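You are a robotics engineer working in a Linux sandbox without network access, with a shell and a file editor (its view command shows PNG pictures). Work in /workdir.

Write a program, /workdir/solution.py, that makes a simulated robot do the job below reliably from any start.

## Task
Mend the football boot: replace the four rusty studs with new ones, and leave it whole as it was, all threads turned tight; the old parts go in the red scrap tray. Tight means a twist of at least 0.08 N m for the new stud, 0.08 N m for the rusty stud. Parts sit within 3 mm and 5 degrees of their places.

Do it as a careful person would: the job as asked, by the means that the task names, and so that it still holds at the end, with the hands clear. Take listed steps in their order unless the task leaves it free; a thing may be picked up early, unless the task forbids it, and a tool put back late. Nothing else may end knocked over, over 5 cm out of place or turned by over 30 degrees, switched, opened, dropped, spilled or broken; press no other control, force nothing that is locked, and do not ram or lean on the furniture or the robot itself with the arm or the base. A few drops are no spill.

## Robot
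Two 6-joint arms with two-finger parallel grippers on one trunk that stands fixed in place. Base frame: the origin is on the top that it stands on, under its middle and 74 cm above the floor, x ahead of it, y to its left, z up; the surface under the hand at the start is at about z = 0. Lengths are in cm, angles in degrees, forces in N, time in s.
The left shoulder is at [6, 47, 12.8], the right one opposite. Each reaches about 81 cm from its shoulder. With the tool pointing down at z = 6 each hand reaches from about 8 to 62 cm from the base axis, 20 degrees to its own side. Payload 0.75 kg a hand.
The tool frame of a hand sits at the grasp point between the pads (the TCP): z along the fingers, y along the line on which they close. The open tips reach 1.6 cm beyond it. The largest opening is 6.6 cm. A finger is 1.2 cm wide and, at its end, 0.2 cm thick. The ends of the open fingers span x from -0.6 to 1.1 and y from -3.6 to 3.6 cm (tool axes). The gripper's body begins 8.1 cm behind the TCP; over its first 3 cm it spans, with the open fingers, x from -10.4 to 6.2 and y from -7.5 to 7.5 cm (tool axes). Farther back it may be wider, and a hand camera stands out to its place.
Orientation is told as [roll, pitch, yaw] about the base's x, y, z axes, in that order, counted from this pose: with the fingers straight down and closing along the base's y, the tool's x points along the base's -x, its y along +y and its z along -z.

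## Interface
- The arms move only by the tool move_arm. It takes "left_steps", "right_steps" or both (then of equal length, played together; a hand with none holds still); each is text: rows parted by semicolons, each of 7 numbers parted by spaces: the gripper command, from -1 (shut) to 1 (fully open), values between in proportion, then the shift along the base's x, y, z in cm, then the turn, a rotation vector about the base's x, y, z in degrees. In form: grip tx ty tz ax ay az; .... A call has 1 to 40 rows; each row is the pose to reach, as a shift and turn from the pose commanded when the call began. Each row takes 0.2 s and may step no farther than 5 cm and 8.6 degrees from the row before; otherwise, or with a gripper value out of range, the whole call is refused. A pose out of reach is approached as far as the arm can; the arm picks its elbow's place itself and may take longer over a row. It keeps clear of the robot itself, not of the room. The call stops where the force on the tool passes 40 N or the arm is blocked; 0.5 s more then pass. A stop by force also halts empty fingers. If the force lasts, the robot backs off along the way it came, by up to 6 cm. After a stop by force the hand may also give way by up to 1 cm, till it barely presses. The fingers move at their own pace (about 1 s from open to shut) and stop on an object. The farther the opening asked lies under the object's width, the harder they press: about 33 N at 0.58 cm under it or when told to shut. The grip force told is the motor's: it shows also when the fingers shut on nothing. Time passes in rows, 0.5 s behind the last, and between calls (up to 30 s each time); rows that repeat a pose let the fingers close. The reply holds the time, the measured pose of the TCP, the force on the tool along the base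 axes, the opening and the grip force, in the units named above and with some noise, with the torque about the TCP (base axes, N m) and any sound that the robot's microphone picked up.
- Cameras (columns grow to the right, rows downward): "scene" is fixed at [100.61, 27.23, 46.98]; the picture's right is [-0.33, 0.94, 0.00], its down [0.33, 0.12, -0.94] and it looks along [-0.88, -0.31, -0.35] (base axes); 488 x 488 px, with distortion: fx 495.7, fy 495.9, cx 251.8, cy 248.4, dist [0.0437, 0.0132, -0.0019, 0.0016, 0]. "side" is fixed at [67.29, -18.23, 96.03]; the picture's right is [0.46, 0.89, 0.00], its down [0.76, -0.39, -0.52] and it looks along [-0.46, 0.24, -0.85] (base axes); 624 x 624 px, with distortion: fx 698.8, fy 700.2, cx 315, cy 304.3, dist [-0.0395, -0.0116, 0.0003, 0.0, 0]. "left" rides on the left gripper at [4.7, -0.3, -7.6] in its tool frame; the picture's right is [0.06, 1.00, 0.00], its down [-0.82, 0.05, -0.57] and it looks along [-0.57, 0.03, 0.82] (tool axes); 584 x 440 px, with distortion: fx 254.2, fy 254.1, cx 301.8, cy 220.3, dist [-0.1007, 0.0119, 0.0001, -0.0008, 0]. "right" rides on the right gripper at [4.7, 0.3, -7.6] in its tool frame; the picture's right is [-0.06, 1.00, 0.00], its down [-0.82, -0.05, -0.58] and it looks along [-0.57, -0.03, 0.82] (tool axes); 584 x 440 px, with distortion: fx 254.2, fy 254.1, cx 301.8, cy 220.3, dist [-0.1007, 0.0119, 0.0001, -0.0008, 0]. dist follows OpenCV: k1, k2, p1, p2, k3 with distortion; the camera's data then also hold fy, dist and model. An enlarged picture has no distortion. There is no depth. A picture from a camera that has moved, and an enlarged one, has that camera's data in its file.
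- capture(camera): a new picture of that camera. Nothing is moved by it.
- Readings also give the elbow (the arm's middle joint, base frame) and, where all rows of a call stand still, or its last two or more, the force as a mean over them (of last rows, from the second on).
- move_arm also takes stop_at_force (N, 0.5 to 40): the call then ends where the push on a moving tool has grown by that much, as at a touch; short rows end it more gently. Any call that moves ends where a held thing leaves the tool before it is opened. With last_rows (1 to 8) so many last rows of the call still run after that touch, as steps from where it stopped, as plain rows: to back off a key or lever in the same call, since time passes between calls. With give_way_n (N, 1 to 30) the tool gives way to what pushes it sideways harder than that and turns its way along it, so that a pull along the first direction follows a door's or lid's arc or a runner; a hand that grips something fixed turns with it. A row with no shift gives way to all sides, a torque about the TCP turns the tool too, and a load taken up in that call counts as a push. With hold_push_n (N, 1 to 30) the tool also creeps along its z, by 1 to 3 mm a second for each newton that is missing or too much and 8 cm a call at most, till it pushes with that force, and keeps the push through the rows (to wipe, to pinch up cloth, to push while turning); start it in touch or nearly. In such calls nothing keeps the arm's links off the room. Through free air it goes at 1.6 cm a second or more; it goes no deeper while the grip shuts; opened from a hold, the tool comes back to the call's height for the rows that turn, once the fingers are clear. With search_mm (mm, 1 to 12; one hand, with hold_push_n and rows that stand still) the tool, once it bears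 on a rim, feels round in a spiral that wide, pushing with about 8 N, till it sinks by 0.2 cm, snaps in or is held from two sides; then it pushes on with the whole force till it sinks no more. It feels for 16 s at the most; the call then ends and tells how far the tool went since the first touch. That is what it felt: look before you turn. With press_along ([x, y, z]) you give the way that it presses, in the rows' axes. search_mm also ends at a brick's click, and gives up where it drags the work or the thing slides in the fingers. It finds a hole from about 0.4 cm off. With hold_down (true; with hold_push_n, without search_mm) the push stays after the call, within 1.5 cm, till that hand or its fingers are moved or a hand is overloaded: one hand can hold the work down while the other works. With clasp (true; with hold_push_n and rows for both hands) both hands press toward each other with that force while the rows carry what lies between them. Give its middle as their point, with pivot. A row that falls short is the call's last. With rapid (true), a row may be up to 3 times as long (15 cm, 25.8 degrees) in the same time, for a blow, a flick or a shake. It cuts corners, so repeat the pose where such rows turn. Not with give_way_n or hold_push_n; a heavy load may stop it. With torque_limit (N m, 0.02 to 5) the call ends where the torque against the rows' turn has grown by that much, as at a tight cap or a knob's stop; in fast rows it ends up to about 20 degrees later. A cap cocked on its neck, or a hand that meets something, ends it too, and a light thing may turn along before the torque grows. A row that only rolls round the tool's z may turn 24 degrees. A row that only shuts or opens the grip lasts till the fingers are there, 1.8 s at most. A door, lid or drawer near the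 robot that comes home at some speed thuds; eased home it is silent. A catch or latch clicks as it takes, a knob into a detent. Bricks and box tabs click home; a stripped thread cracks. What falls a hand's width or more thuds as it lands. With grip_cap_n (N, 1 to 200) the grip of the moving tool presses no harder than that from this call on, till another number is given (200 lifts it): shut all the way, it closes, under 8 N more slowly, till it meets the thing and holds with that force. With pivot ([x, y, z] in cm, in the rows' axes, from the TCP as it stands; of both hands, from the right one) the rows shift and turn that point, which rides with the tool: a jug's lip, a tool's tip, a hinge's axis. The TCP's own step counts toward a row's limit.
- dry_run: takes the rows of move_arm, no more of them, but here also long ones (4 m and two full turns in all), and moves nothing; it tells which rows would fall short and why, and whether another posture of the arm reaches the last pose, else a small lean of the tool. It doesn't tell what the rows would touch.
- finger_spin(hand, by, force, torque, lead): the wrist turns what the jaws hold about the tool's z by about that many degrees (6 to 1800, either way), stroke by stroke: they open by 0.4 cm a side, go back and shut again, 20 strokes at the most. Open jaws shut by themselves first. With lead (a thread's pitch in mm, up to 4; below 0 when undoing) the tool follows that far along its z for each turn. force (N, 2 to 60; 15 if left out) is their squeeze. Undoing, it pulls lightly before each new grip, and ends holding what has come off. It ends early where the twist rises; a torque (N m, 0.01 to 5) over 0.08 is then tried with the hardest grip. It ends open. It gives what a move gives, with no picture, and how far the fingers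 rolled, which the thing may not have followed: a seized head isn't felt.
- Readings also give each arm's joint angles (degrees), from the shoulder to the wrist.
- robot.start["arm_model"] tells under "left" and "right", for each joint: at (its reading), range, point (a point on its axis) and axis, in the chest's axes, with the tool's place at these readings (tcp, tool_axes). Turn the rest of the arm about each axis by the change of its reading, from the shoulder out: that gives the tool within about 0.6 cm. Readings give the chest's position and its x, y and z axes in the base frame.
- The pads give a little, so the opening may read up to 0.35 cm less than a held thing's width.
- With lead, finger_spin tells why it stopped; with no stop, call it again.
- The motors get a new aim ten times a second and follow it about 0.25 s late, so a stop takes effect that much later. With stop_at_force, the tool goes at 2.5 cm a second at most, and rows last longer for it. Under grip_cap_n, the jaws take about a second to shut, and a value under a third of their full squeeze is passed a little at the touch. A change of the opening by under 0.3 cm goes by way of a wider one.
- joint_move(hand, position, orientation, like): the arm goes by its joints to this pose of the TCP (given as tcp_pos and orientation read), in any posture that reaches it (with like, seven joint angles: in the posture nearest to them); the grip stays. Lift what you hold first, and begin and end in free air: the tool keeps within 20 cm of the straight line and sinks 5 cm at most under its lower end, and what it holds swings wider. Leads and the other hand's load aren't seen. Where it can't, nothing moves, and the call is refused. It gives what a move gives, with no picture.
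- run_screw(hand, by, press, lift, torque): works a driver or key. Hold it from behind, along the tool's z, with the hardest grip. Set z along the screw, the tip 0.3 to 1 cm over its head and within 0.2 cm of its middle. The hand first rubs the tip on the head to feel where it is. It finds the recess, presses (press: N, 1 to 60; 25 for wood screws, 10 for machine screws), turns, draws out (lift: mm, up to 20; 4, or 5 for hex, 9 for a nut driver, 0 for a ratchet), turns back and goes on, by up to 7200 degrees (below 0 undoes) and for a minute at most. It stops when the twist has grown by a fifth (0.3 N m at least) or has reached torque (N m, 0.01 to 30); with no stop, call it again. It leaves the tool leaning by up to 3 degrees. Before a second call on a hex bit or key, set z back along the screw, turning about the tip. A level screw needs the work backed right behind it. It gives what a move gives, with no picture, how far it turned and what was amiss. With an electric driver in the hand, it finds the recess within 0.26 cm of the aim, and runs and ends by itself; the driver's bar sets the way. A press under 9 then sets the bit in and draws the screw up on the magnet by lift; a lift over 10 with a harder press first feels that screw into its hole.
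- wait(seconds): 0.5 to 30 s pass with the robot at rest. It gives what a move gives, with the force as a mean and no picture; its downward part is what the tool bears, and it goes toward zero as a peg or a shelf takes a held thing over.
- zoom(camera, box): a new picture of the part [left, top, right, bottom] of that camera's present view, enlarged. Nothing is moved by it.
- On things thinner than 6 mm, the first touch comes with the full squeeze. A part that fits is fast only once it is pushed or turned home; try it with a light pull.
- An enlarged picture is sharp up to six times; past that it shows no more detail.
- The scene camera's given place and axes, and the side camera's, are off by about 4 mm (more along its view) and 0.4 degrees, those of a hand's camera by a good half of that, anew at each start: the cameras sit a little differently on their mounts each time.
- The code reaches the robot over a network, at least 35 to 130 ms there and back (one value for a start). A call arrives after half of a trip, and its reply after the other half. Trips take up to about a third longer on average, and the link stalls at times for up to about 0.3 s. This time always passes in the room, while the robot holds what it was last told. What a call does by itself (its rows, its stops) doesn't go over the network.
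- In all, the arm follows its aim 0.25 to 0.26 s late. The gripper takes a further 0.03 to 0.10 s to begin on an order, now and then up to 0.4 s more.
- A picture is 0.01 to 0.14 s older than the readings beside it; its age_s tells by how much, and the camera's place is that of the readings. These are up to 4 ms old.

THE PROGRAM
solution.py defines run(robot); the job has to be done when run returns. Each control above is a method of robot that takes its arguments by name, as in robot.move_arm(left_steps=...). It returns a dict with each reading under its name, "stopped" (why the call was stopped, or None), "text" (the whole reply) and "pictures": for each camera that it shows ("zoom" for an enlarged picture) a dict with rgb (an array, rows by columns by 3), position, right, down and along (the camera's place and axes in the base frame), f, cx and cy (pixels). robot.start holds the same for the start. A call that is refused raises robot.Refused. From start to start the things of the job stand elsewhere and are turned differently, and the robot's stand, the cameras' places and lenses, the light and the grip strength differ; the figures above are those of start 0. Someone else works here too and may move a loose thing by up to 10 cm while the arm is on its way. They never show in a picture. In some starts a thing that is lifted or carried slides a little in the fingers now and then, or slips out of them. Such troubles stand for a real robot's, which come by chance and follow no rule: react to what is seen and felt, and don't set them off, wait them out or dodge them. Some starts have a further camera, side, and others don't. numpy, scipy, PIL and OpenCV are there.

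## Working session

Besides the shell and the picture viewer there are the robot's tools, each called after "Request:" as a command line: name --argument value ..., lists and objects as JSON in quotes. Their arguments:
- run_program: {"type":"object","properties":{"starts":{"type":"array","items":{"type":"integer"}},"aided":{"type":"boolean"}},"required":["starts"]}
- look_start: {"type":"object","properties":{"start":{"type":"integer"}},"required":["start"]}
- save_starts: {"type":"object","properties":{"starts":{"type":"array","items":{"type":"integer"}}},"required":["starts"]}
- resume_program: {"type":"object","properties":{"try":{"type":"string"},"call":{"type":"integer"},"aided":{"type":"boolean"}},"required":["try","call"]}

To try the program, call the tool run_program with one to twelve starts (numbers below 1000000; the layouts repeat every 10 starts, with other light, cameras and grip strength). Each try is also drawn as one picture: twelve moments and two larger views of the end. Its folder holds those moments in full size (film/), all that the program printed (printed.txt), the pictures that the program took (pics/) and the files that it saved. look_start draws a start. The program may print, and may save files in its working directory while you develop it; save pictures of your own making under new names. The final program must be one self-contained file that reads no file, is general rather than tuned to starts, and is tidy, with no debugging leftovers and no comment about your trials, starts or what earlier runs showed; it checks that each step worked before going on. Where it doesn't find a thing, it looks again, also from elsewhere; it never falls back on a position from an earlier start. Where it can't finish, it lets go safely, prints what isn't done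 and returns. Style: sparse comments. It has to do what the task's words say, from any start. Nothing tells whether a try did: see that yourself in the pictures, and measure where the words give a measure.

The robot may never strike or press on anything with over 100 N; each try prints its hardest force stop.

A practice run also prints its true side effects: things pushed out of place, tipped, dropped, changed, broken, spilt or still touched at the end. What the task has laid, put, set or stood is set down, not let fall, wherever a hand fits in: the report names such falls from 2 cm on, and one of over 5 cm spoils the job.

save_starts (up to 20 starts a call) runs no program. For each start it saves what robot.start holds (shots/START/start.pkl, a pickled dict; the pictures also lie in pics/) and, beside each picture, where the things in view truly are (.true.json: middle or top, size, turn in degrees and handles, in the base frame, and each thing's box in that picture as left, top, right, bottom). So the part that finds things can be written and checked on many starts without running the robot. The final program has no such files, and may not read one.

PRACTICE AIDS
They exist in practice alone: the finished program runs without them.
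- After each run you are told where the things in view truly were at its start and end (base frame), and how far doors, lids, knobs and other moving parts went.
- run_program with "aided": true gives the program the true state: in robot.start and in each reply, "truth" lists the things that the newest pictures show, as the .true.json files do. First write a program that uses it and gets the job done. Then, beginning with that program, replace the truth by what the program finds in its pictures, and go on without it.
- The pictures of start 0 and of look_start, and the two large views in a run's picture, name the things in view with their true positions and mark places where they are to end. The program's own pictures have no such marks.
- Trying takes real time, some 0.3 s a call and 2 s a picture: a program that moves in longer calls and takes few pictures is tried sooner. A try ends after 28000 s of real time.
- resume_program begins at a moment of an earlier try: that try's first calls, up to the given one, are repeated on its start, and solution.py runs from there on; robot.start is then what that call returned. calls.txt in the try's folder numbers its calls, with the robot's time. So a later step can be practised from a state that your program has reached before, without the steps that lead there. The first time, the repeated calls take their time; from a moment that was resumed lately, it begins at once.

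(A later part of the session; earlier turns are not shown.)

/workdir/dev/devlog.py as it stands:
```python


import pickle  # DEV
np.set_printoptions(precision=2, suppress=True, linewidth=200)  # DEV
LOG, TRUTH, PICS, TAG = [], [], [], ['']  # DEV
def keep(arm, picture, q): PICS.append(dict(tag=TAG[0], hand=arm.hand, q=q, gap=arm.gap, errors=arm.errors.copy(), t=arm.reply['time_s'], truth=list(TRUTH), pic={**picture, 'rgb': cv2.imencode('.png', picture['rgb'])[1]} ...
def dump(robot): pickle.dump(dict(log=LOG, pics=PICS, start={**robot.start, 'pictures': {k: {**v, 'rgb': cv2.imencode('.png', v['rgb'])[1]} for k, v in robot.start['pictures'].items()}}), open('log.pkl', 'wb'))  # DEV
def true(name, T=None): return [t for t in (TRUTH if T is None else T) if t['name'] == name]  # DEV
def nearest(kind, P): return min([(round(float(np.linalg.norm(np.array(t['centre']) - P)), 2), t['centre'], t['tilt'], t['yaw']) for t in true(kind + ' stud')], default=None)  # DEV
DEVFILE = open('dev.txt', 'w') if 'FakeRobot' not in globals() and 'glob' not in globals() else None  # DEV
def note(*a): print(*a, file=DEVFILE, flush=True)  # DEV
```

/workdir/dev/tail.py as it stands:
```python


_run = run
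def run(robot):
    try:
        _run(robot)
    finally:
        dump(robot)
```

```bash
cd /workdir; ls; wc -l src/*; cat dev/sum.sh; cat dev/mk.sh; ls runs | tail -15
```

```text
__pycache__
dev
pics
runs
shots
solution.py
src
start0
v
  119 src/a_geom.py
  309 src/b_arm.py
  198 src/c_boot.py
  199 src/d_stud.py
  282 src/e_bench.py
  211 src/f_hands.py
  310 src/g_job.py
 1628 total
#!/bin/bash
# summary of dev logs
for d in "$@"; do echo "== $d"; grep -E 'TROUBLE|BUMP|by hub|calibrated|  pick|  insert|lowered|  count|review|set down.*tilt 90' $d/dev.txt | sed -E 's/calibrated (left|right) ([0-9]+) \[[^]]*\]/cal \1 \2/; s/np.float64//g; s/array//g' | cut -c1-${W:-170}; done
#!/bin/bash
# usage: mk.sh [extra dev files]  -> dev solution ; mk.sh final -> stripped
cd /workdir
if [ "$1" = final ]; then cat src/[a-z]_*.py | grep -v '# DEV$' > solution.py; else cat src/a_geom.py dev/devlog.py $(ls src/[b-z]_*.py) "$@" dev/tail.py > solution.py; fi
python3 -m py_compile solution.py && wc -l solution.py
023_start7
024_start0
024_start2
024_start4
024_start8
025_start20
025_start21
025_start22
025_start23
025_start24
025_start25
025_start26
025_start27
025_start28
025_start29
```

```bash
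cd /workdir; cat src/a_geom* src/b_arm*
```

```text
"""Replaces the rusty studs of a football boot with new ones, using the two hand cameras."""
import collections
import contextlib
import itertools

import cv2
import numpy as np
from scipy import ndimage
from scipy.optimize import least_squares, linear_sum_assignment, minimize
from scipy.spatial.transform import Rotation

UP = np.array([0.0, 0.0, 1.0])
TOOL_DOWN = np.diag([-1.0, 1.0, -1.0])
TIP = 1.6


class Trouble(Exception):
    """A step did not work out."""


class OutOfReach(Trouble):
    """An arm has no posture for a step."""


class Bump(Trouble):
    """A move was stopped by a touch."""


def unit(v):
    v = np.asarray(v, float)
    return v / np.maximum(np.linalg.norm(v, axis=-1, keepdims=True), 1e-9)


def turn(vector):
    return Rotation.from_rotvec(np.array(vector, float), degrees=True).as_matrix()


def turn_vector(R):
    return Rotation.from_matrix(R).as_rotvec(degrees=True)


def about(axis, degrees):
    """Rotation matrices about the base axis 0, 1 or 2."""
    a = np.radians(degrees)
    i, j = (axis + 1) % 3, (axis + 2) % 3
    R = np.zeros(np.shape(a) + (3, 3))
    R[..., axis, axis] = 1
    R[..., i, i] = R[..., j, j] = np.cos(a)
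    R[..., j, i] = np.sin(a)
    R[..., i, j] = -np.sin(a)
    return R


def wrap(degrees):
    return (degrees + 180) % 360 - 180


def bearing(v):
    return np.degrees(np.arctan2(v[..., 1], v[..., 0]))


def grid(*values):
    """All combinations of the values, as one flat array for each of them."""
    return [a.ravel() for a in np.meshgrid(*values, indexing='ij')]


def tool_frame(heading, pitch=0.0):
    """Fingers down with the camera on the side of `heading`, then tipped so that the camera rises."""
    return about(2, heading) @ TOOL_DOWN @ about(1, pitch)


def lean_of(R):
    return np.degrees(np.arccos(np.clip(-R[..., 2, 2], -1, 1)))


class Chain:
    """Kinematics of one arm: waist, shoulder, elbow, forearm roll, wrist pitch, wrist roll."""
    JOINTS = [0, 1, 3, 4, 5, 6]
    UPPER, FORE, HAND = np.array([5.955, 0.0, 30.0]), 30.0, 19.98

    def __init__(self, start, hand):
        model = start['arm_model'][hand]
        self.axes = Rotation.from_matrix(np.array(start['chest axes'], float).T).as_matrix()
        self.shoulder = np.array(start['chest position'], float) + self.axes @ model['point'][1]
        self.sign = np.array([np.sign(model['axis'][0][2]), 1, 1] * 2)[[0, 1, 2, 0, 1, 0]]
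        self.limits = np.array(model['range'], float)[self.JOINTS]

    def links(self, q):
        a = np.asarray(q, float) * self.sign
        upper = self.axes @ about(2, a[..., 0]) @ about(1, a[..., 1])
        fore = upper @ about(1, a[..., 2])
        R = fore @ about(2, a[..., 3]) @ about(1, a[..., 4]) @ about(2, a[..., 5])
        elbow = self.shoulder + upper @ self.UPPER
        wrist = elbow + fore[..., 2] * self.FORE
        return elbow, wrist, wrist + R[..., 2] * self.HAND, R

    def pose(self, q):
        return self.links(q)[2:]

    def jacobian(self, q):
        p, R = self.pose(q + np.vstack([np.zeros(6), 0.01 * np.eye(6)]))
        return np.hstack([p[1:] - p[0], turn_vector(R[1:] @ R[0].T)]).T / 0.01

    def solve(self, p, R):
        """Joint angles for poses; the elbow angle is NaN out of reach."""
        w = (p - R[..., 2] * self.HAND - self.shoulder) @ self.axes
        upper, kink = np.linalg.norm(self.UPPER), np.arctan2(self.UPPER[0], self.UPPER[2])
        c = ((w ** 2).sum(-1) - upper ** 2 - self.FORE ** 2) / (2 * upper * self.FORE)
        bend = np.arccos(np.clip(c, -1, 1))
        slope = np.arctan2(np.hypot(w[..., 0], w[..., 1]), w[..., 2])
        slope = slope - np.arctan2(self.FORE * np.sin(bend), upper + self.FORE * np.cos(bend))
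        a = [np.degrees(x) for x in (np.arctan2(w[..., 1], w[..., 0]), slope - kink, bend + kink)]
        M = np.swapaxes(self.axes @ about(2, a[0]) @ about(1, a[1] + a[2]), -1, -2) @ R
        s = np.where(M[..., 0, 2] < 0, -1, 1)
        a += [np.degrees(x) for x in (np.arctan2(s * M[..., 1, 2], s * M[..., 0, 2]),
                                      s * np.arccos(np.clip(M[..., 2, 2], -1, 1)),
                                      np.arctan2(s * M[..., 2, 1], -s * M[..., 2, 0]))]
        a[2] = np.where(c > 1, np.nan, a[2])
        return np.stack(a, -1) * self.sign


PARK = np.array([12, -10, 75, 0, 115.0])


def block(x, y, z, step=2.4):
    sides = [np.linspace(a, b, int(np.ceil((b - a) / step)) + 1) for a, b in (x, y, z)]
    points = np.array(list(itertools.product(*sides)))
    return points[sum(np.isin(points[:, i], s[[0, -1]]) for i, s in enumerate(sides)) > 0]


BODY = np.vstack([block((-3.8, 4.4), (-7.6, 7.6), (-11.3, -8.1), 3.2), block((5.5, 7.5), (-1, 1), (-9.6, -7.2)),
                  block((-11.8, -4), (-2.6, 2.6), (-15.5, -10.6), 5.2), block((-3.3, 3.3), (-3.3, 3.3), (-23, -14), 4.5)])


def finger_points(gap):
    points = []
    for d in (0, 0.7, 1.5, 2.4, 3.5, 4.8, 6.2, 8):
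        half, thick = 0.6 + 0.4 * d if d < 7 else 2.3, min(0.2 + 0.36 * d, 2.2)
        points += [(x * half, s * (gap / 2 + t), TIP - d) for x in (-1, 0, 1) for s in (-1, 1) for t in (0, thick)]
    return np.array(points)


def box(xy, yaw, half_x, half_y, low, high):
    return np.array([xy[0], xy[1], (low + high) / 2, yaw, half_x, half_y, (high - low) / 2])


def box_distance(points, boxes):
    """Distance of each point to the nearest box; below zero inside."""
    nearest = np.full(points.shape[:-1], np.inf)
    for b in boxes:
        d = np.abs((points - b[:3]) @ about(2, b[3])) - b[4:]
        nearest = np.minimum(nearest, np.linalg.norm(np.maximum(d, 0), axis=-1) + np.minimum(d.max(-1), 0))
    return nearest


class Arm:
    """One arm, with the corrections that turn its readings into true poses."""

    def __init__(self, robot, hand):
        self.robot, self.hand = robot, hand
        self.chain = Chain(robot.start, hand)
        self.errors = np.zeros(15)  # joint offsets, shift of the base, shift and turn of the camera
        self.gap_asked = 6.6
        self.read(robot.start)
        self.command, self.white, self.load = self.q, None, None
        self.lens = robot.start['pictures'][hand]
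        p, R = self.chain.pose(np.array(robot.start['arm_model'][hand]['at'])[Chain.JOINTS])
        position, axes = picture_pose(self.lens)
        self.mount = R.T @ (position - p), R.T @ axes

    def read(self, reply):
        self.reply = reply
        self.gap = reply[self.hand + '_finger_gap']
        R = Rotation.from_euler('xyz', reply[self.hand + '_orientation'], degrees=True).as_matrix()
        q = np.array(reply[self.hand + '_joint angles'], float)[Chain.JOINTS]
        self.q = self.refine(q, reply[self.hand + '_tcp_pos'], R @ TOOL_DOWN, 0.04)
        self.p, self.R = self.pose(self.q)
        self.twist = -self.R[:, 2] @ reply[self.hand + '_torque']
        self.support = reply[self.hand + '_contact_force'][2]

    def correct(self, errors):
        self.errors = errors
        self.p, self.R = self.pose(self.q)

    def refine(self, q, p, R, spread):
        """Sharpens rounded joint angles with a pose that was read with them."""
        p0, R0 = self.chain.pose(q)
        weight = np.repeat([1 / 0.015, 1 / 0.04], 3)
        A = np.vstack([self.chain.jacobian(q) * weight[:, None], np.eye(6) / spread])
        b = np.r_[np.r_[p - p0, turn_vector(R @ R0.T)] * weight, np.zeros(6)]
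        return q + np.linalg.lstsq(A, b, rcond=None)[0]

    def pose(self, q, errors=None):
        errors = self.errors if errors is None else errors
        p, R = self.chain.pose(q + errors[:6])
        return p + errors[6:9], R

    def camera(self, q, errors=None):
        errors = self.errors if errors is None else errors
        p, R = self.pose(q, errors)
        return p + R @ (self.mount[0] + errors[9:12]), R @ turn(errors[12:]) @ self.mount[1]

    def solve(self, p, R):
        return self.chain.solve(p - self.errors[6:9], R) - self.errors[:6]

    def slack(self, q):
        """Degrees left to the joint limits, a stretched elbow or a straight wrist."""
        limits = self.chain.limits
        room = np.minimum(q - limits[:, 0], limits[:, 1] - q).min(-1) - 3
        others = [q[..., 2] - 22, q[..., 4] - 12, 80 - np.abs(q[..., 3])]
        return np.nan_to_num(np.min([room] + others, axis=0), nan=-99)

    def clearance(self, q, boxes, gap=None):
        elbow, wrist, p, R = self.chain.links(q + self.errors[:6])
        fingers = finger_points(self.gap_asked if gap is None else gap)
        hand = p[..., None, :] + np.vstack([fingers, BODY]) @ np.swapaxes(R, -1, -2)
        fore = wrist[..., None, :] + np.linspace(0, 1, 9)[:, None] * (elbow - wrist)[..., None, :]
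        back = elbow - self.chain.UPPER[0] * unit((wrist - self.chain.shoulder) * [1, 1, 0])
        points = np.concatenate([hand, fore, back[..., None, :]], -2) + self.errors[6:9]
        margin = np.repeat([0, 0.6, 4.5, 1], [len(fingers), len(BODY), 9, 1])
        return (np.minimum(box_distance(points, boxes), points[..., 2] + 0.3) - margin).min(-1)

    def lead(self, q):
        """How far a command must lead each joint to carry the arm's weight, and to overcome its friction."""
        elbow, wrist, p, _ = self.chain.links(q)
        out = unit((wrist - self.chain.shoulder) * [1, 1, 0])
        reach = ((elbow + wrist + p) / 3 - self.chain.shoulder) @ out
        weight = [0, -0.036 * reach, -0.013 * ((wrist + p) / 2 - elbow) @ out, 0, -0.01 * (p - wrist) @ out, 0]
        return np.array(weight), np.array([0.18, 0.35 + 0.022 * reach, 0.45, 0.2, 0.25, 0.25])

    def jump(self, q):
        p, R = self.chain.pose(q)
        angles = Rotation.from_matrix(R @ TOOL_DOWN).as_euler('xyz', degrees=True)
        before = self.q  # DEV
        self.read(self.robot.joint_move(hand=self.hand, position=p.tolist(), orientation=angles.tolist(),
                                        like=np.insert(q, 2, 0).tolist()))
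        LOG.append(('send', self.hand, before, q, self.q, self.reply['time_s'], self.reply['stopped'], self.reply[self.hand + '_contact_force']))  # DEV
        self.command = self.q if self.reply['stopped'] else q

    def rows(self, rows, goal, **options):
        text = '; '.join(' '.join(f'{x:.4f}' for x in (self.gap_asked / 3.3 - 1, *row)) for row in rows)
        try:
            self.read(self.robot.move_arm(**{self.hand + '_steps': text}, **options))
        except self.robot.Refused as refusal:
            raise Trouble(f'the {self.hand} arm refuses: {refusal}')
        LOG.append(('rows', self.hand, goal, self.gap_asked, self.q, self.reply['time_s'], self.reply['stopped'], self.gap, self.twist))  # DEV
        self.command = self.q if self.reply['stopped'] else goal
        return self.reply['stopped']

    def follow(self, q):
        """Plays the straight way through the joints as rows, for the robot plans no way that tips a load."""
        count = int(np.abs(q - self.command) @ [2, 2, 1.7, 1, 1, 1] / 8.5) + 1
        for part in np.array_split(np.linspace(self.command, q, count + 1)[1:], count // 20 + 1):
            (p0, R0), (p, R) = self.chain.pose(self.command), self.chain.pose(part)
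            if self.rows(np.hstack([p - p0, turn_vector(R @ R0.T)]), part[-1]):
                return

    def send(self, q):
        q = np.clip(q, self.chain.limits[:, 0] + 1, self.chain.limits[:, 1] - 1)
        try:
            self.jump(q)
        except self.robot.Refused:
            note('       refused', self.hand, self.q.round(0), q.round(0), self.gap)  # DEV
            self.follow(q)
            note('       followed', (self.q - q).round(1))  # DEV
        if self.reply['stopped']:
            note('       BUMP', self.reply['time_s'], self.q, self.p, self.reply['stopped'][:90])  # DEV
            raise Bump(f'the {self.hand} arm {self.reply["stopped"]}')

    def go(self, q):
        weight, friction = self.lead(q)
        self.send(q + weight + np.clip(2 * (q - self.q), -1, 1) * friction * 0.7)

    def exits(self, q, boxes, room):
        """Postures on the way up from this one that are reached without coming nearer to anything."""
        p, R = self.pose(q)
        shifts = np.vstack([np.outer((5, 11, 18), way) for way in (UP, -R[:, 2], unit(UP - R[:, 2]))])
        raised = self.solve(p + shifts, R)
        raised[:, 5] = q[5] + wrap(raised[:, 5] - q[5])
        raised = np.vstack([q, raised[self.slack(raised) > -2]])
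        raised = np.vstack([raised - np.array([0, lift, 0, 0, 0, 0]) for lift in (0, 12, 28)])
        return raised[self.clearance(np.linspace(q, raised, 8), boxes).min(0) >= room]

    def way(self, start, goal, boxes):
        """Postures that lead to the goal, rising at either end as far as that needs it; None if there are none."""
        ends = np.minimum(self.clearance(np.array([start, goal]), boxes) - 0.25, 2)
        swing = np.minimum(np.abs(goal - start)[:5].max() / 10, 2)

        def clear(a, b):
            part = np.linspace(0, 1, int(np.clip(np.abs(a - b).max() / 2, 8, 60)))
            wanted = np.minimum(ends[0] + 6 * part, ends[1] + 6 * (1 - part)).clip(max=max(swing, ends.min()))
            return (self.clearance(a + np.outer(part, b - a), boxes) >= wanted).all()

        if clear(start, goal):
            return [goal]
        ways = itertools.product(self.exits(start, boxes, ends[0]), self.exits(goal, boxes, ends[1]))
        ways = sorted(ways, key=lambda way: np.abs(np.diff([start, *way, goal], axis=0))[:, :5].max(1).sum())
        return next(([*way, goal] for way in ways[:40] + ways[40::6] if clear(*way)), None)

    def travel(self, goal, boxes):
        way = self.way(self.q, goal, boxes)
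        if way is None:
            hub = np.r_[PARK, goal[5]]
            out, back = self.way(self.q, np.r_[PARK, self.q[5]], boxes), self.way(hub, goal, boxes)
            note('       by hub', self.hand, self.q.round(0), goal.round(0), out is None, back is None)  # DEV
            if out is None or back is None:
                raise Trouble(f'no clear way for the {self.hand} arm')
            way = [*out, hub, *back]
        for before, q in zip([self.q, *way], way):
            if np.any(q != before):
                self.go(q)

    def settle(self, goal, across=0.06, height=0.1, angle=1.0, tries=8, push=0.8):
        """Works the tool against the joints' friction until it truly stands in the pose of this posture."""
        p, R = self.pose(goal)
        scale = np.array([across, across, height, angle, angle, 3 * angle])
        last = np.zeros(6)
        for attempt in range(tries + 1):
            error = np.r_[p - self.p, turn_vector(R @ self.R.T)] / scale
            LOG.append(('settle', attempt, error * scale))  # DEV
            if attempt == tries or max(np.hypot(*error[:2]), abs(error[2]), np.linalg.norm(error[3:])) < 1:
                return np.linalg.norm(p - self.p)
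            A = np.vstack([self.chain.jacobian(self.q + self.errors[:6]) / scale[:, None],
                           np.diag([0.3, 1.0, 0.5, 0.5, 0.3, 0.1])])
            step = np.linalg.lstsq(A, np.r_[error, np.zeros(6)], rcond=None)[0]
            push = np.where(step * last > 0.6 * last ** 2, push + 0.15, np.where(step * last < 0, 0.7, push))
            share = np.clip(step / [0.06, 0.12, 0.12, 0.15, 0.12, 0.6], -1, 1)
            weight, friction = self.lead(self.q)
            self.send(self.q + weight + step + share * friction * np.minimum(push, 1.5))
            last = step

    def creep(self, step, limit, force):
        """Feels its way up or down; whether it was held back with this force before going `limit` far."""
        start, R, stalls = self.p, self.R, 0
        while abs(self.p[2] - start[2]) < limit:
            z = self.p[2]
            try:
                self.settle(self.solve(np.r_[start[:2], z + step * (1 + 0.6 * stalls)], R), tries=1, push=1.0)
            except Bump:
                return True
            stalls = stalls + 1 if (self.p[2] - z) / step < 0.25 else 0
            if stalls > 4 or (stalls and -self.support * np.sign(step) > force):
                return True
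        return False

    def rest(self):
        """Centres the command in the friction, so that the arm does not creep."""
        self.go(self.q)

    def roll(self, angle, step=23.8, **options):
        """Turns the tool about its own axis, clockwise as seen from behind; returns why it stopped, if it did."""
        axis = self.chain.pose(self.command)[1][:, 2]
        turns = np.linspace(0, angle, int(abs(angle) / step) + 2)[1:]
        goal = self.command + np.r_[np.zeros(5), angle * self.chain.sign[5]]
        return self.rows(np.outer(turns, np.r_[0, 0, 0, axis]), goal, **options)

    def grip(self, gap):
        if gap != self.gap_asked:
            self.gap_asked = gap
            self.roll(0)

    def look(self, point=None, radius=None):
        """A picture from the hand's camera, enlarged round a point if one is given."""
        if point is None:
            reply = self.robot.capture(camera=self.hand)
            picture = reply['pictures'][self.hand]
        else:
            whole = View(self.lens, self, self.q)
            size = np.array([whole.width, whole.height])
            half = np.clip(radius * whole.f[0] / np.linalg.norm(point - whole.p), 37, 200) * size / size[1]
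            centre = np.clip(whole.project(point), half + 1, size - half - 1)
            frame = np.r_[centre - half, centre + half].round().astype(int).tolist()
            reply = self.robot.zoom(camera=self.hand, box=frame)
            picture = reply['pictures']['zoom']
        TRUTH[:] = reply.get('truth', [])  # DEV
        position, axes = picture_pose(picture)
        R = axes @ self.mount[1].T
        q = self.refine(self.q, position - R @ self.mount[0], R, 0.1)
        keep(self, picture, q)  # DEV
        return View(picture, self, q)


def picture_pose(picture):
    axes = np.array([picture['right'], picture['down'], picture['along']], float).T
    return np.array(picture['position'], float), Rotation.from_matrix(axes).as_matrix()


class View:
    """A hand camera's picture and the posture in which it was taken."""

    def __init__(self, picture, arm, q):
        self.arm, self.q, self.gap = arm, q, arm.gap
        self.rgb = picture['rgb']
        self.height, self.width = self.rgb.shape[:2]
        self.f = np.array([picture['f'], picture.get('fy', picture['f'])], float)
        self.centre = np.array([picture['cx'], picture['cy']], float)
        self.dist = np.array(picture.get('dist', np.zeros(5)), float)
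        self.place()

    def place(self, errors=None):
        self.p, self.R = self.arm.camera(self.q, errors)

    def distort(self, xy):
        k1, k2, p1, p2, k3 = self.dist
        x, y = xy[..., 0], xy[..., 1]
        r2 = np.minimum(x * x + y * y, 3.5)
        g = 1 + r2 * (k1 + r2 * (k2 + r2 * k3))
        return np.stack([x * g + 2 * p1 * x * y + p2 * (r2 + 2 * x * x),
                         y * g + p1 * (r2 + 2 * y * y) + 2 * p2 * x * y], -1)

    def project(self, points):
        d = (points - self.p) @ self.R
        return self.distort(d[..., :2] / np.maximum(d[..., 2:], 1e-2)) * self.f + self.centre

    def inside(self, uv, border=0):
        return ((uv >= border) & (uv < np.array([self.width, self.height]) - 1 - border)).all(-1)

    def rays(self, uv):
        """Directions of pixels, in the camera's axes."""
        seen = (np.asarray(uv, float) - self.centre) / self.f
        xy = seen.copy()
        for _ in range(12):
            xy += seen - self.distort(xy)
        return np.concatenate([xy, np.ones_like(xy[..., :1])], -1)

    def on_level(self, uv, z):
        d = self.rays(uv) @ self.R.T
        return self.p + d * (z - self.p[2]) / np.minimum(d[..., 2:], -1e-3)
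```

```bash
cd /workdir; cat src/c_boot* src/d_stud*
```

```text
# The boot in its own frame, heel towards +y.
SOLE_Z, SEAT_Z = 14.03, 14.5
INLAY = np.array([(-1.79, 0.31), (1.99, 0.31), (1.09, 4.62), (1.69, 8.3), (-1.58, 8.3), (-0.89, 4.61)])
SEATS = np.array([(-2.25, 10.5), (2.35, 10.5), (-3.2, -1.9), (3.5, -1.9), (-3.0, -7.5), (2.9, -7.5)])
SOLE = np.array([(0, -14.2), (3, -12), (4.7, -7.5), (5, -3), (3.8, 5), (3.8, 10.5), (2.5, 13.3), (0, 14.2),
                 (-2.5, 13.3), (-3.8, 10.5), (-3.6, 5), (-4.8, -3), (-4.7, -7.5), (-3, -12)])
# Stud outlines as (radius, height over the middle of the collar).
NEW_SHAPE = np.array([(0, -0.9), (0.23, -0.9), (0.23, -0.4), (0.86, -0.4), (0.86, 0.4), (0.8, 0.4), (0.55, 1.18),
                      (0.43, 1.3), (0, 1.3)])
RUSTY_SHAPE = np.array([(0, -0.9), (0.23, -0.9), (0.23, -0.4), (0.86, -0.4), (0.86, 0.4), (0.8, 0.4), (0.7, 0.78),
                        (0.58, 0.88), (0, 0.88)])
RING = 0.46


def circle(n):
    a = np.linspace(0, 2 * np.pi, n, endpoint=False)
    return np.c_[np.cos(a), np.sin(a), np.zeros(n)]


def sample(image, uv):
    flat = np.clip(uv, -9, 9999).reshape(-1, 2).astype(np.float32)
    grid = np.resize(flat, (-(-len(flat) // 1024), 1024, 2))
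    values = cv2.remap(image, grid, None, cv2.INTER_LINEAR)
    return values.reshape((-1,) + image.shape[2:])[:len(flat)].reshape(uv.shape[:-1] + image.shape[2:])


def unhidden(view):
    """1 for the pixels that the fingers, or a stud between them, do not cover."""
    p, R = view.arm.pose(view.q)
    points = finger_points(view.gap)
    parts = [points[(points[:, 1] * side > 0) & (points[:, 2] < near) & (points[:, 2] > far)]
             for side in (-1, 1) for near, far in ((2, -3.5), (-3, -9))]
    if view.gap < 2.2:
        parts.append(block((-1.1, 1.1), (-1, 1), (0, 2)))
    mask = np.zeros((view.height, view.width), np.uint8)
    for part in parts:
        cv2.fillConvexPoly(mask, cv2.convexHull(view.project(p + part @ R.T).clip(-2e4, 2e4).astype(np.int32)), 1)
    return (cv2.distanceTransform(1 - mask, cv2.DIST_L2, 3) > 0.025 * view.f[0]).astype(np.float32)


def top_view(view, image, z, corner, size, step):
    """The picture as it lies on a level plane; rows run along x, columns along y."""
    x, y = np.meshgrid(*[corner[i] + step * np.arange(int(size[i] / step)) for i in (0, 1)], indexing='ij')
    points = np.stack([x, y, np.full_like(x, z)], -1)
    rays = unit(points - view.p)
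    seen = (rays @ view.R[:, 2] > 0.5) & (rays[..., 2] < -0.35)
    return sample(image, view.project(points)) * seen.reshape(seen.shape + (1,) * (image.ndim - 2))


def place_points(pose, points):
    """Points of the boot in the base frame; a pose is x, y, z and a turn about the middle of the sole."""
    middle = SOLE_Z * UP
    return (points - middle) @ turn(pose[3:]).T + middle + pose[:3]


def spot_boot(view, yaws):
    """Rough pose of the boot from its blue inlay and pale sole, or None."""
    rgb = cv2.GaussianBlur(view.rgb.astype(np.float32), (0, 0), 1)
    r, g, b = np.moveaxis(rgb, -1, 0)
    blue = (b > 1.35 * r) & (b > 1.2 * g) & (b > 50)
    pale = (rgb.min(-1) > 0.72 * rgb.max(-1)) & (g > 0.55 * np.percentile(g, 99))
    maps = np.dstack([blue, pale, ~blue & ~pale]).astype(np.float32) * unhidden(view)[..., None]
    step, corner, half = 0.3, np.array([-10.0, -45.0]), 57
    top = top_view(view, maps, SOLE_Z, corner, (90, 90), step)
    best = 0, None
    for yaw in yaws:
        sole, inlay = [cv2.fillPoly(np.zeros((2 * half + 1,) * 2, np.float32), [np.int32(
            16 * ((outline @ about(2, yaw)[:2, :2].T)[:, ::-1] / step + half))], 1, shift=4) for outline in (SOLE, INLAY)]
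        rim = cv2.dilate(sole, np.ones((9, 9))) - sole
        pattern = np.dstack([8 * inlay - 2 * sole, 0.4 * sole - 3 * inlay - 0.6 * rim, 0.3 * rim - 0.4 * sole - 3 * inlay])
        _, score, _, (column, row) = cv2.minMaxLoc(cv2.matchTemplate(top, pattern.astype(np.float32), cv2.TM_CCORR))
        blue_area = (top[row:, column:][:2 * half + 1, :2 * half + 1, 0] * inlay).sum() * step ** 2
        if score > best[0] and blue_area > 4:
            best = score, np.r_[corner + step * (np.array([row, column]) + half), 0, 0, 0, yaw]
    return best[1]


def edge_points(outline, count):
    """So many points on each side of an outline on the sole, and the side's direction at each."""
    corners = np.c_[outline, np.full(len(outline), SOLE_Z)]
    sides = np.roll(corners, -1, 0) - corners
    return (corners + np.linspace(0.12, 0.88, count)[:, None, None] * sides).reshape(-1, 3), np.tile(sides, (count, 1))


def outline_marks(view, pose, states):
    """Edge points of the inlay, the rusty studs and the empty sockets: place, outward direction, colour channel."""
    points, tangents = ([part] for part in edge_points(INLAY, 7))
    kinds = [0] * len(points[0])
    ring = circle(12)
    for seat, state in zip(SEATS, states):
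        if state == 'empty':
            points.append(np.r_[seat, SEAT_Z] + RING * ring)
            tangents.append(np.cross(UP, ring))
            kinds += [2] * 12
    points, tangents = np.vstack(points), np.vstack(tangents)
    along = unit(view.project(place_points(pose, points + 0.01 * tangents)) - view.project(place_points(pose, points)))
    normals = along[:, ::-1] * [-1, 1]
    hull = np.vstack([radius * circle(48) + (height + 0.4) * UP for radius, height in RUSTY_SHAPE[[3, 4, 6, 7]]])
    for seat, state in zip(SEATS, states):
        if state == 'rusty':
            solid = np.r_[seat, SEAT_Z] + hull
            outermost = (view.project(place_points(pose, solid)) @ ring[:, :2].T).argmax(0)
            points, normals = np.vstack([points, solid[outermost]]), np.vstack([normals, ring[:, :2]])
            kinds += [1] * 12
    return points, normals, np.array(kinds)


def find_edges(view, channels, free, pose, states, reach):
    """Where those edges lie in the picture, within `reach` pixels of where they are expected."""
    points, normals, kinds = outline_marks(view, pose, states)
    world = place_points(pose, points)
    offsets = np.arange(-reach - 2.5, reach + 2.6, 0.5)
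    uv = view.project(world)[:, None] + offsets[:, None] * normals[:, None]
    profile = sample(channels, uv)[np.arange(len(kinds)), :, kinds]
    drop = ndimage.correlate1d(profile, np.array([1, 2, 3, 2, 0, -2, -3, -2, -1]) / 8)[:, 4:-4]
    k = drop.argmax(1).clip(1, drop.shape[1] - 2)
    a, b, c = [drop[np.arange(len(k)), k + i] for i in (-1, 0, 1)]
    shift = offsets[k + 4] + 0.25 * (c - a) / np.maximum(2 * b - a - c, 1e-6)
    found = view.project(world) + shift[:, None] * normals
    visible = (sample(free, found) > 0.99) & view.inside(found, 5) & (unit(world - view.p) @ view.R[:, 2] > 0.55)
    good = visible & (b >= np.maximum(a, c)) & (b > np.array([0.1, 0.035, 0.1])[kinds])
    return points[good], normals[good], found[good], kinds[good], good.sum() / max(visible.sum(), 1)


def edge_errors(view, pose):
    points, normals, found, kinds, _ = view.edges
    miss = ((view.project(place_points(pose, points)) - found) * normals).sum(1) - 0.4 * (kinds < 2)
    return miss / np.array([0.3, 0.6, 0.3])[kinds]


def fit_view(view, guess, states, fewest=22):
    """Fits the boot to one picture and keeps the edges found in the view; False if it does not match."""
    rgb = view.rgb.astype(np.float32)
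    uv = view.project(place_points(guess, np.c_[block((-2.5, 2.5), (-11, 12), (0, 0), 1)[:, :2], np.full(144, SOLE_Z)]))
    colours = sample(rgb * unhidden(view)[..., None], uv)
    colours = colours[colours.min(1) >= 0.7 * colours.min(1).max()]
    view.white = np.maximum(np.median(colours, 0), 1)
    r, g, b = np.moveaxis(rgb / view.white, -1, 0)
    channels = np.dstack([b - r, r - np.maximum(g, b), -b]).astype(np.float32)
    free, pose = unhidden(view), guess
    for reach in (10, 6, 3, 2):
        view.edges = find_edges(view, channels, free, pose, states, reach)
        pose = least_squares(lambda x: np.r_[edge_errors(view, x) / reach, (x - guess) / [1, 1, 0.5, 2, 2, 3]],
                             pose, loss='cauchy', max_nfev=12).x
    view.boot = pose
    close = np.abs(edge_errors(view, pose)) < 3
    return close.sum() >= fewest and close.mean() * view.edges[4] > 0.65


def seat_states(views, pose):
    """'rusty', 'new' or 'empty' for each seat, by the colours seen at its middle."""
    votes = np.zeros((len(SEATS), 3))
    for view in views:
        rgb = view.rgb.astype(np.float32) / view.white
        free = unhidden(view)
        for i, seat in enumerate(SEATS):
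            top, ring = [view.project(place_points(pose, np.r_[seat, z] + 0.38 * circle(12))) for z in (15.2, SEAT_Z)]
            if sample(free, np.vstack([top, ring])).min() > 0.99:
                r, g, b = np.median(sample(rgb, top), 0)
                rusty = r > 1.35 * g
                r, g, b = np.median(sample(rgb, ring), 0)
                votes[i, 0 if rusty else 2 if g > 1.3 * b and r > g else 1] += 1
    return [('rusty', 'new', 'empty')[v.argmax()] if v.any() else None for v in votes]


def calibrate(arm, views):
    """Finds the arm's joint offsets and camera mount from pictures of the boot; returns its pose and the misfit."""
    spread = np.r_[4, 1.5, 1.5, 4, 4, 4, 0.4, 0.4, 0.3, 0.25, 0.25, 0.25, 0.3, 0.3, 0.3]

    def boot(x):
        return np.r_[x[15:17], 0, 0, 0, x[17]]

    def errors(x):
        for view in views:
            view.place(x[:15])
        drift = (arm.pose(postures, x[:15])[0] - arm.chain.pose(postures)[0]).mean(0)
        return np.concatenate([edge_errors(view, boot(x)) / 3 for view in views] + [x[:15] / spread, drift[:2] / 0.4])

    postures = np.array([view.q for view in views])
    x = np.r_[arm.errors, np.median([view.boot[[0, 1, 5]] for view in views], 0)]
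    for loss in ('linear', 'soft_l1'):
        x = least_squares(errors, x, loss=loss, f_scale=2, x_scale='jac', max_nfev=25).x
    errors(x)
    arm.correct(x[:15])
    return boot(x), np.array([np.median(np.abs(edge_errors(view, boot(x)))) for view in views])


def shows(view, points, free=None):
    """Which points a picture shows past the fingers."""
    free = unhidden(view) if free is None else free
    return (sample(free, view.project(points)) > 0.99) & (unit(points - view.p) @ view.R[:, 2] > 0.57)


def would_show(arm, postures, points):
    free = unhidden(View(arm.lens, arm, arm.q))
    return np.array([shows(View(arm.lens, arm, q), points, free) for q in postures]).reshape(-1, len(points))


def surface(shape, step=0.11):
    """Points, normals and areas that cover a stud."""
    points, normals, areas = [], [], []
    for a, b in zip(shape, shape[1:]):
        length = np.linalg.norm(b - a)
        rings = max(1, round(length / step))
        for t in (np.arange(rings) + 0.5) / rings:
            radius, height = a + t * (b - a)
            ring = circle(max(6, int(5 * radius / step)))
            points.append(radius * ring + height * UP)
            normals.append(((b - a)[1] * ring - (b - a)[0] * UP) / length)
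            areas.append(np.full(len(ring), 2 * np.pi * radius * length / rings / len(ring)))
    return np.vstack(points), np.vstack(normals), np.concatenate(areas)


SURFACES = {'new': surface(NEW_SHAPE), 'rusty': surface(RUSTY_SHAPE)}
BOARD, TRAY = np.array([6, 8.5]), np.array([5.5, 7.5])
RESTING_TILTS = {'new': (0, 90, 111, 180), 'rusty': (0, 90)}


def axis_of(tilt, heading):
    return about(2, heading) @ about(1, tilt) @ UP


class Stud:
    """A loose stud: the middle of its collar and its axis from pin to tip."""

    def __init__(self, kind, centre, axis=UP, match=0.0):
        self.kind, self.centre, self.axis, self.match = kind, np.array(centre, float), np.array(axis, float), match
        self.promise, self.seen_by = 2.0, None

    @property
    def tilt(self):
        return np.degrees(np.arccos(np.clip(self.axis[2], -1, 1)))


def likeness(view, kind, blur=1.0):
    """From 0 to 1, how much each pixel looks like bare steel, rust, the board's wood or the red tray."""
    r, g, b = np.moveaxis(cv2.GaussianBlur(view.rgb.astype(np.float32), (0, 0), blur) / view.arm.white + 0.01, -1, 0)
    if kind == 'rusty':
        tests = (r / g - 1.4) / 0.2, (g / b - 1.08) / 0.12, (r - g) / 0.03
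    elif kind == 'board':
        tests = (r / g - 0.95) / 0.15, (1.6 - r / g) / 0.1, (g / b - 1.15) / 0.1, (g - 0.1) / 0.05
    elif kind == 'tray':
        tests = (r / g - 1.3) / 0.3, (r - g) / 0.05
    else:
        green = g > 1.09 * np.maximum(r, b)
        mat = [np.median(c[green]) if green.mean() > 0.05 else v for c, v in ((r / g, 0.7), (g, 0.5))]
        grey = np.minimum(r, b) / np.maximum(np.maximum(r, g), b / 1.1)
        tests = (grey - mat[0] - 0.04) / (0.91 - mat[0]), (g / mat[1] - 0.58) / 0.17
    return np.prod(np.clip(tests, 0, 1), 0).astype(np.float32)


def appearance(view, kind, centre, axis):
    """Where the stud's visible facets lie in a picture, how large they are, and how well they show."""
    points, normals, areas = SURFACES[kind]
    side = unit(np.cross(axis, [0.31, 0.47, 0.83]) + 1e-9)
    R = np.column_stack([side, np.cross(axis, side), axis])
    eye = (view.p - centre) @ R
    sight = points - eye
    distance = np.linalg.norm(sight, axis=1)
    facing = -(sight * normals).sum(1) / distance
    through = points + sight * ((-0.4 - points[:, 2]) / sight[:, 2])[:, None]
    behind_collar = (points[:, 2] < -0.41) & (eye[2] > -0.4) & (np.hypot(*through[:, :2].T) < 0.88)
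    keep = (facing > 0) & ~behind_collar
    visible = np.ones(keep.sum())
    if kind == 'new':
        # Polished steel looks grey only where it mirrors the room; elsewhere it mirrors the mat.
        mirrored = (sight / distance[:, None] + 2 * facing[:, None] * normals)[keep] @ R[2]
        visible = 1 / (1 + np.exp(-mirrored / 0.13))
    size = (areas * facing / distance ** 2)[keep] * (eye @ eye)
    world = centre + points[keep] @ R.T
    return world, size * np.linalg.norm(view.p - view.focus) ** 2 / (eye @ eye), visible


def stud_score(views, kind, centre, axis):
    """How much of the pictures a stud in this pose explains, and the most that it could."""
    score = most = 0
    for view in views:
        world, size, visible = appearance(view, kind, centre, axis)
        seen, free = sample(view.evidence, view.project(world)).T
        score += (size * free * visible * (2 * seen - visible)).sum()
        most += (size * free * visible ** 2).sum()
    return score / len(views), most / len(views)


def gather_evidence(views, kind, near):
    for view in views:
        view.focus = near
        blur = 0.04 * view.f[0] / np.linalg.norm(near - view.p)
        view.evidence = np.dstack([cv2.GaussianBlur(likeness(view, kind), (0, 0), blur), unhidden(view)])


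def best_pose(views, kind, pose, start, scale):
    """Maximises the score over the parameters of `pose`, which gives centre, axis and a penalty."""
    def cost(x):
        centre, axis, penalty = pose(x)
        return penalty - stud_score(views, kind, centre, axis)[0]

    simplex = np.vstack([start, start + np.diag(scale)])
    result = minimize(cost, start, method='Nelder-Mead', options=dict(initial_simplex=simplex, xatol=0.01, fatol=1e-3))
    centre, axis, _ = pose(result.x)
    score, most = stud_score(views, kind, centre, axis)
    return -result.fun, Stud(kind, centre, axis, score / max(most, 0.5))


def fit_stud(views, kind, near):
    """The pose of the stud lying near a point, from enlarged pictures taken from different sides."""
    gather_evidence(views, kind, near)
    step, half = 0.1, 2.2
    blobs = np.array([np.mean([cv2.GaussianBlur(top_view(
        view, np.prod(view.evidence, -1), z, near[:2] - half, (2 * half,) * 2, step), (0, 0), 4) ** 0.5 for view in views], 0)
        for z in near[2] + np.arange(-0.5, 2.6, 0.25)])
    level, row, column = np.unravel_index(blobs.argmax(), blobs.shape)
    blob = near + [row * step - half, column * step - half, level * 0.25 - 0.5]
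    guesses = []
    for tilt, heading in [(t, h) for t in RESTING_TILTS[kind] for h in range(0, 360 if t % 180 else 1, 20)]:
        axis = axis_of(tilt, heading)
        parts = [appearance(view, kind, blob, axis) for view in views]
        centre = 2 * blob - np.mean([(size * visible) @ world / (size * visible).sum() for world, size, visible in parts], 0)
        guesses.append((stud_score(views, kind, centre, axis)[0], tilt, heading, centre))
    fits = []
    for tilt in RESTING_TILTS[kind]:
        ranked = sorted((g for g in guesses if g[1] == tilt), key=lambda g: -g[0])
        opposite = [g for g in ranked if abs(wrap(g[2] - ranked[0][2])) > 100][:1]
        for _, _, heading, centre in ranked[:1] + opposite:
            fits.append(best_pose(views, kind, lambda x: (x[:3], axis_of(tilt, 100 * x[3]), 0),
                                  np.r_[centre, heading / 100], [0.15, 0.15, 0.3, 0.1]))
    fits.sort(key=lambda fit: -fit[0])
    LOG.append(('fit', [(round(float(s), 2), round(f.tilt)) for s, f in fits[:4]]))  # DEV
    return fits[0][1]


def stands_out(views, stud):
    """Whether the fit is to a thing of a stud's size rather than to a wide patch of its colour."""
    beside = [stud_score(views, stud.kind, stud.centre + 1.8 * way, stud.axis)[0] for way in circle(8)]
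    return np.sort(beside)[4] < 0


def refit_stud(view, stud):
    """The stud's pose as one more picture shows it."""
    gather_evidence([view], stud.kind, stud.centre)
    return best_pose([view], stud.kind, lambda x: (stud.centre + np.r_[x, 0], stud.axis, 0.3 * x @ x),
                     np.zeros(2), [0.15] * 2)[1]


def spot_studs(view, kind):
    """Points on the table where a picture shows a spot of a stud's colour and size."""
    evidence = likeness(view, kind, 0.7) * unhidden(view)
    spots = (evidence > 0.45).astype(np.uint8)
    if kind == 'rusty':
        spots = cv2.morphologyEx(spots, cv2.MORPH_OPEN, np.ones((4, 4)))
    _, _, stats, middles = cv2.connectedComponentsWithStats(spots)
    points = view.on_level(middles[1:], 1.3)
    scale = view.f[0] / ((points - view.p) @ view.R[:, 2])
    area, size = stats[1:, 4] / scale ** 2, stats[1:, 2:4].max(1) / scale
    return points[(area > (1 if kind == 'rusty' else 0.2)) & (size < 3.8) & (size ** 2 < 7 * area)]


def fit_rectangle(views, kind, z, half, near=None):
    """Middle and yaw of the board or the tray, and the share of it that is seen."""
    maps = [np.dstack([likeness(view, kind) - 0.5, np.ones_like(view.rgb[..., 0])]).astype(np.float32)
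            * unhidden(view)[..., None] for view in views]
    wide = [(0.6, 72, np.arange(-90, 90, 6)), (0.15, 13.5, np.arange(-6, 6.1, 1.5))]
    found, searches = (np.array([32, 0, 0]), wide) if near is None else (near, [(0.3, 15, np.arange(-12, 13, 4))])
    for step, reach, yaws in searches:
        votes, seen = np.moveaxis(sum(top_view(view, image, z, found[:2] - reach, (2 * reach,) * 2, step)
                                      for view, image in zip(views, maps)), -1, 0)
        votes = (votes / np.maximum(seen, 1)).astype(np.float32)
        n = int(12 / step)
        cells = np.stack(np.meshgrid(*[np.arange(-n, n + 1) * step] * 2, indexing='ij'), -1)
        fits = []
        for yaw in found[2] + yaws:
            outside = (np.abs(cells @ about(2, yaw)[:2, :2]) - half).max(-1)
            pattern = np.clip(-outside / step, -1, 1) * (outside < 1.5)
            inside = cv2.matchTemplate(np.maximum(votes, 0), (outside < 0).astype(np.float32), cv2.TM_CCORR)
            score = cv2.matchTemplate(votes, pattern.astype(np.float32), cv2.TM_CCORR) + 0.5 * inside
            _, best, _, (column, row) = cv2.minMaxLoc(score)
            fits.append((best, 2 * inside[row, column] * step ** 2, (row + n) * step, (column + n) * step, yaw))
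        _, area, x, y, yaw = max(fits)
        found = np.array([found[0] - reach + x, found[1] - reach + y, yaw])
    return found, area / (4 * half.prod())


def count_scrap(view, tray):
    """How many rusty studs a picture from above shows in the tray."""
    step, reach = 0.1, 10
    maps = np.dstack([cv2.GaussianBlur(view.rgb.astype(np.float32), (0, 0), 1) / view.arm.white, unhidden(view)])
    r, g, _, free = np.moveaxis(top_view(view, maps, 1.5, tray[:2] - reach, (2 * reach,) * 2, step), -1, 0)
    cells = np.stack(np.meshgrid(*[np.arange(len(r)) * step - reach] * 2, indexing='ij'), -1)
    floor = (np.abs(cells @ about(2, tray[2])[:2, :2]) < TRAY - 0.5).all(-1) & (free > 0.99)
    redness = (r + 0.01) / (g + 0.01)
    brown = floor & (redness > 1.2) & (redness < 0.5 + 0.55 * np.percentile(redness[floor], 60)) if floor.any() else floor
    brown = cv2.morphologyEx(brown.astype(np.uint8), cv2.MORPH_OPEN, cv2.getStructuringElement(cv2.MORPH_ELLIPSE, (11, 11)))
    areas = cv2.connectedComponentsWithStats(brown)[2][1:, 4] * step ** 2
    LOG.append(('scrap', areas, floor.sum() * step ** 2))  # DEV
    return int(np.maximum(np.round(areas / 3), 1).sum())
```

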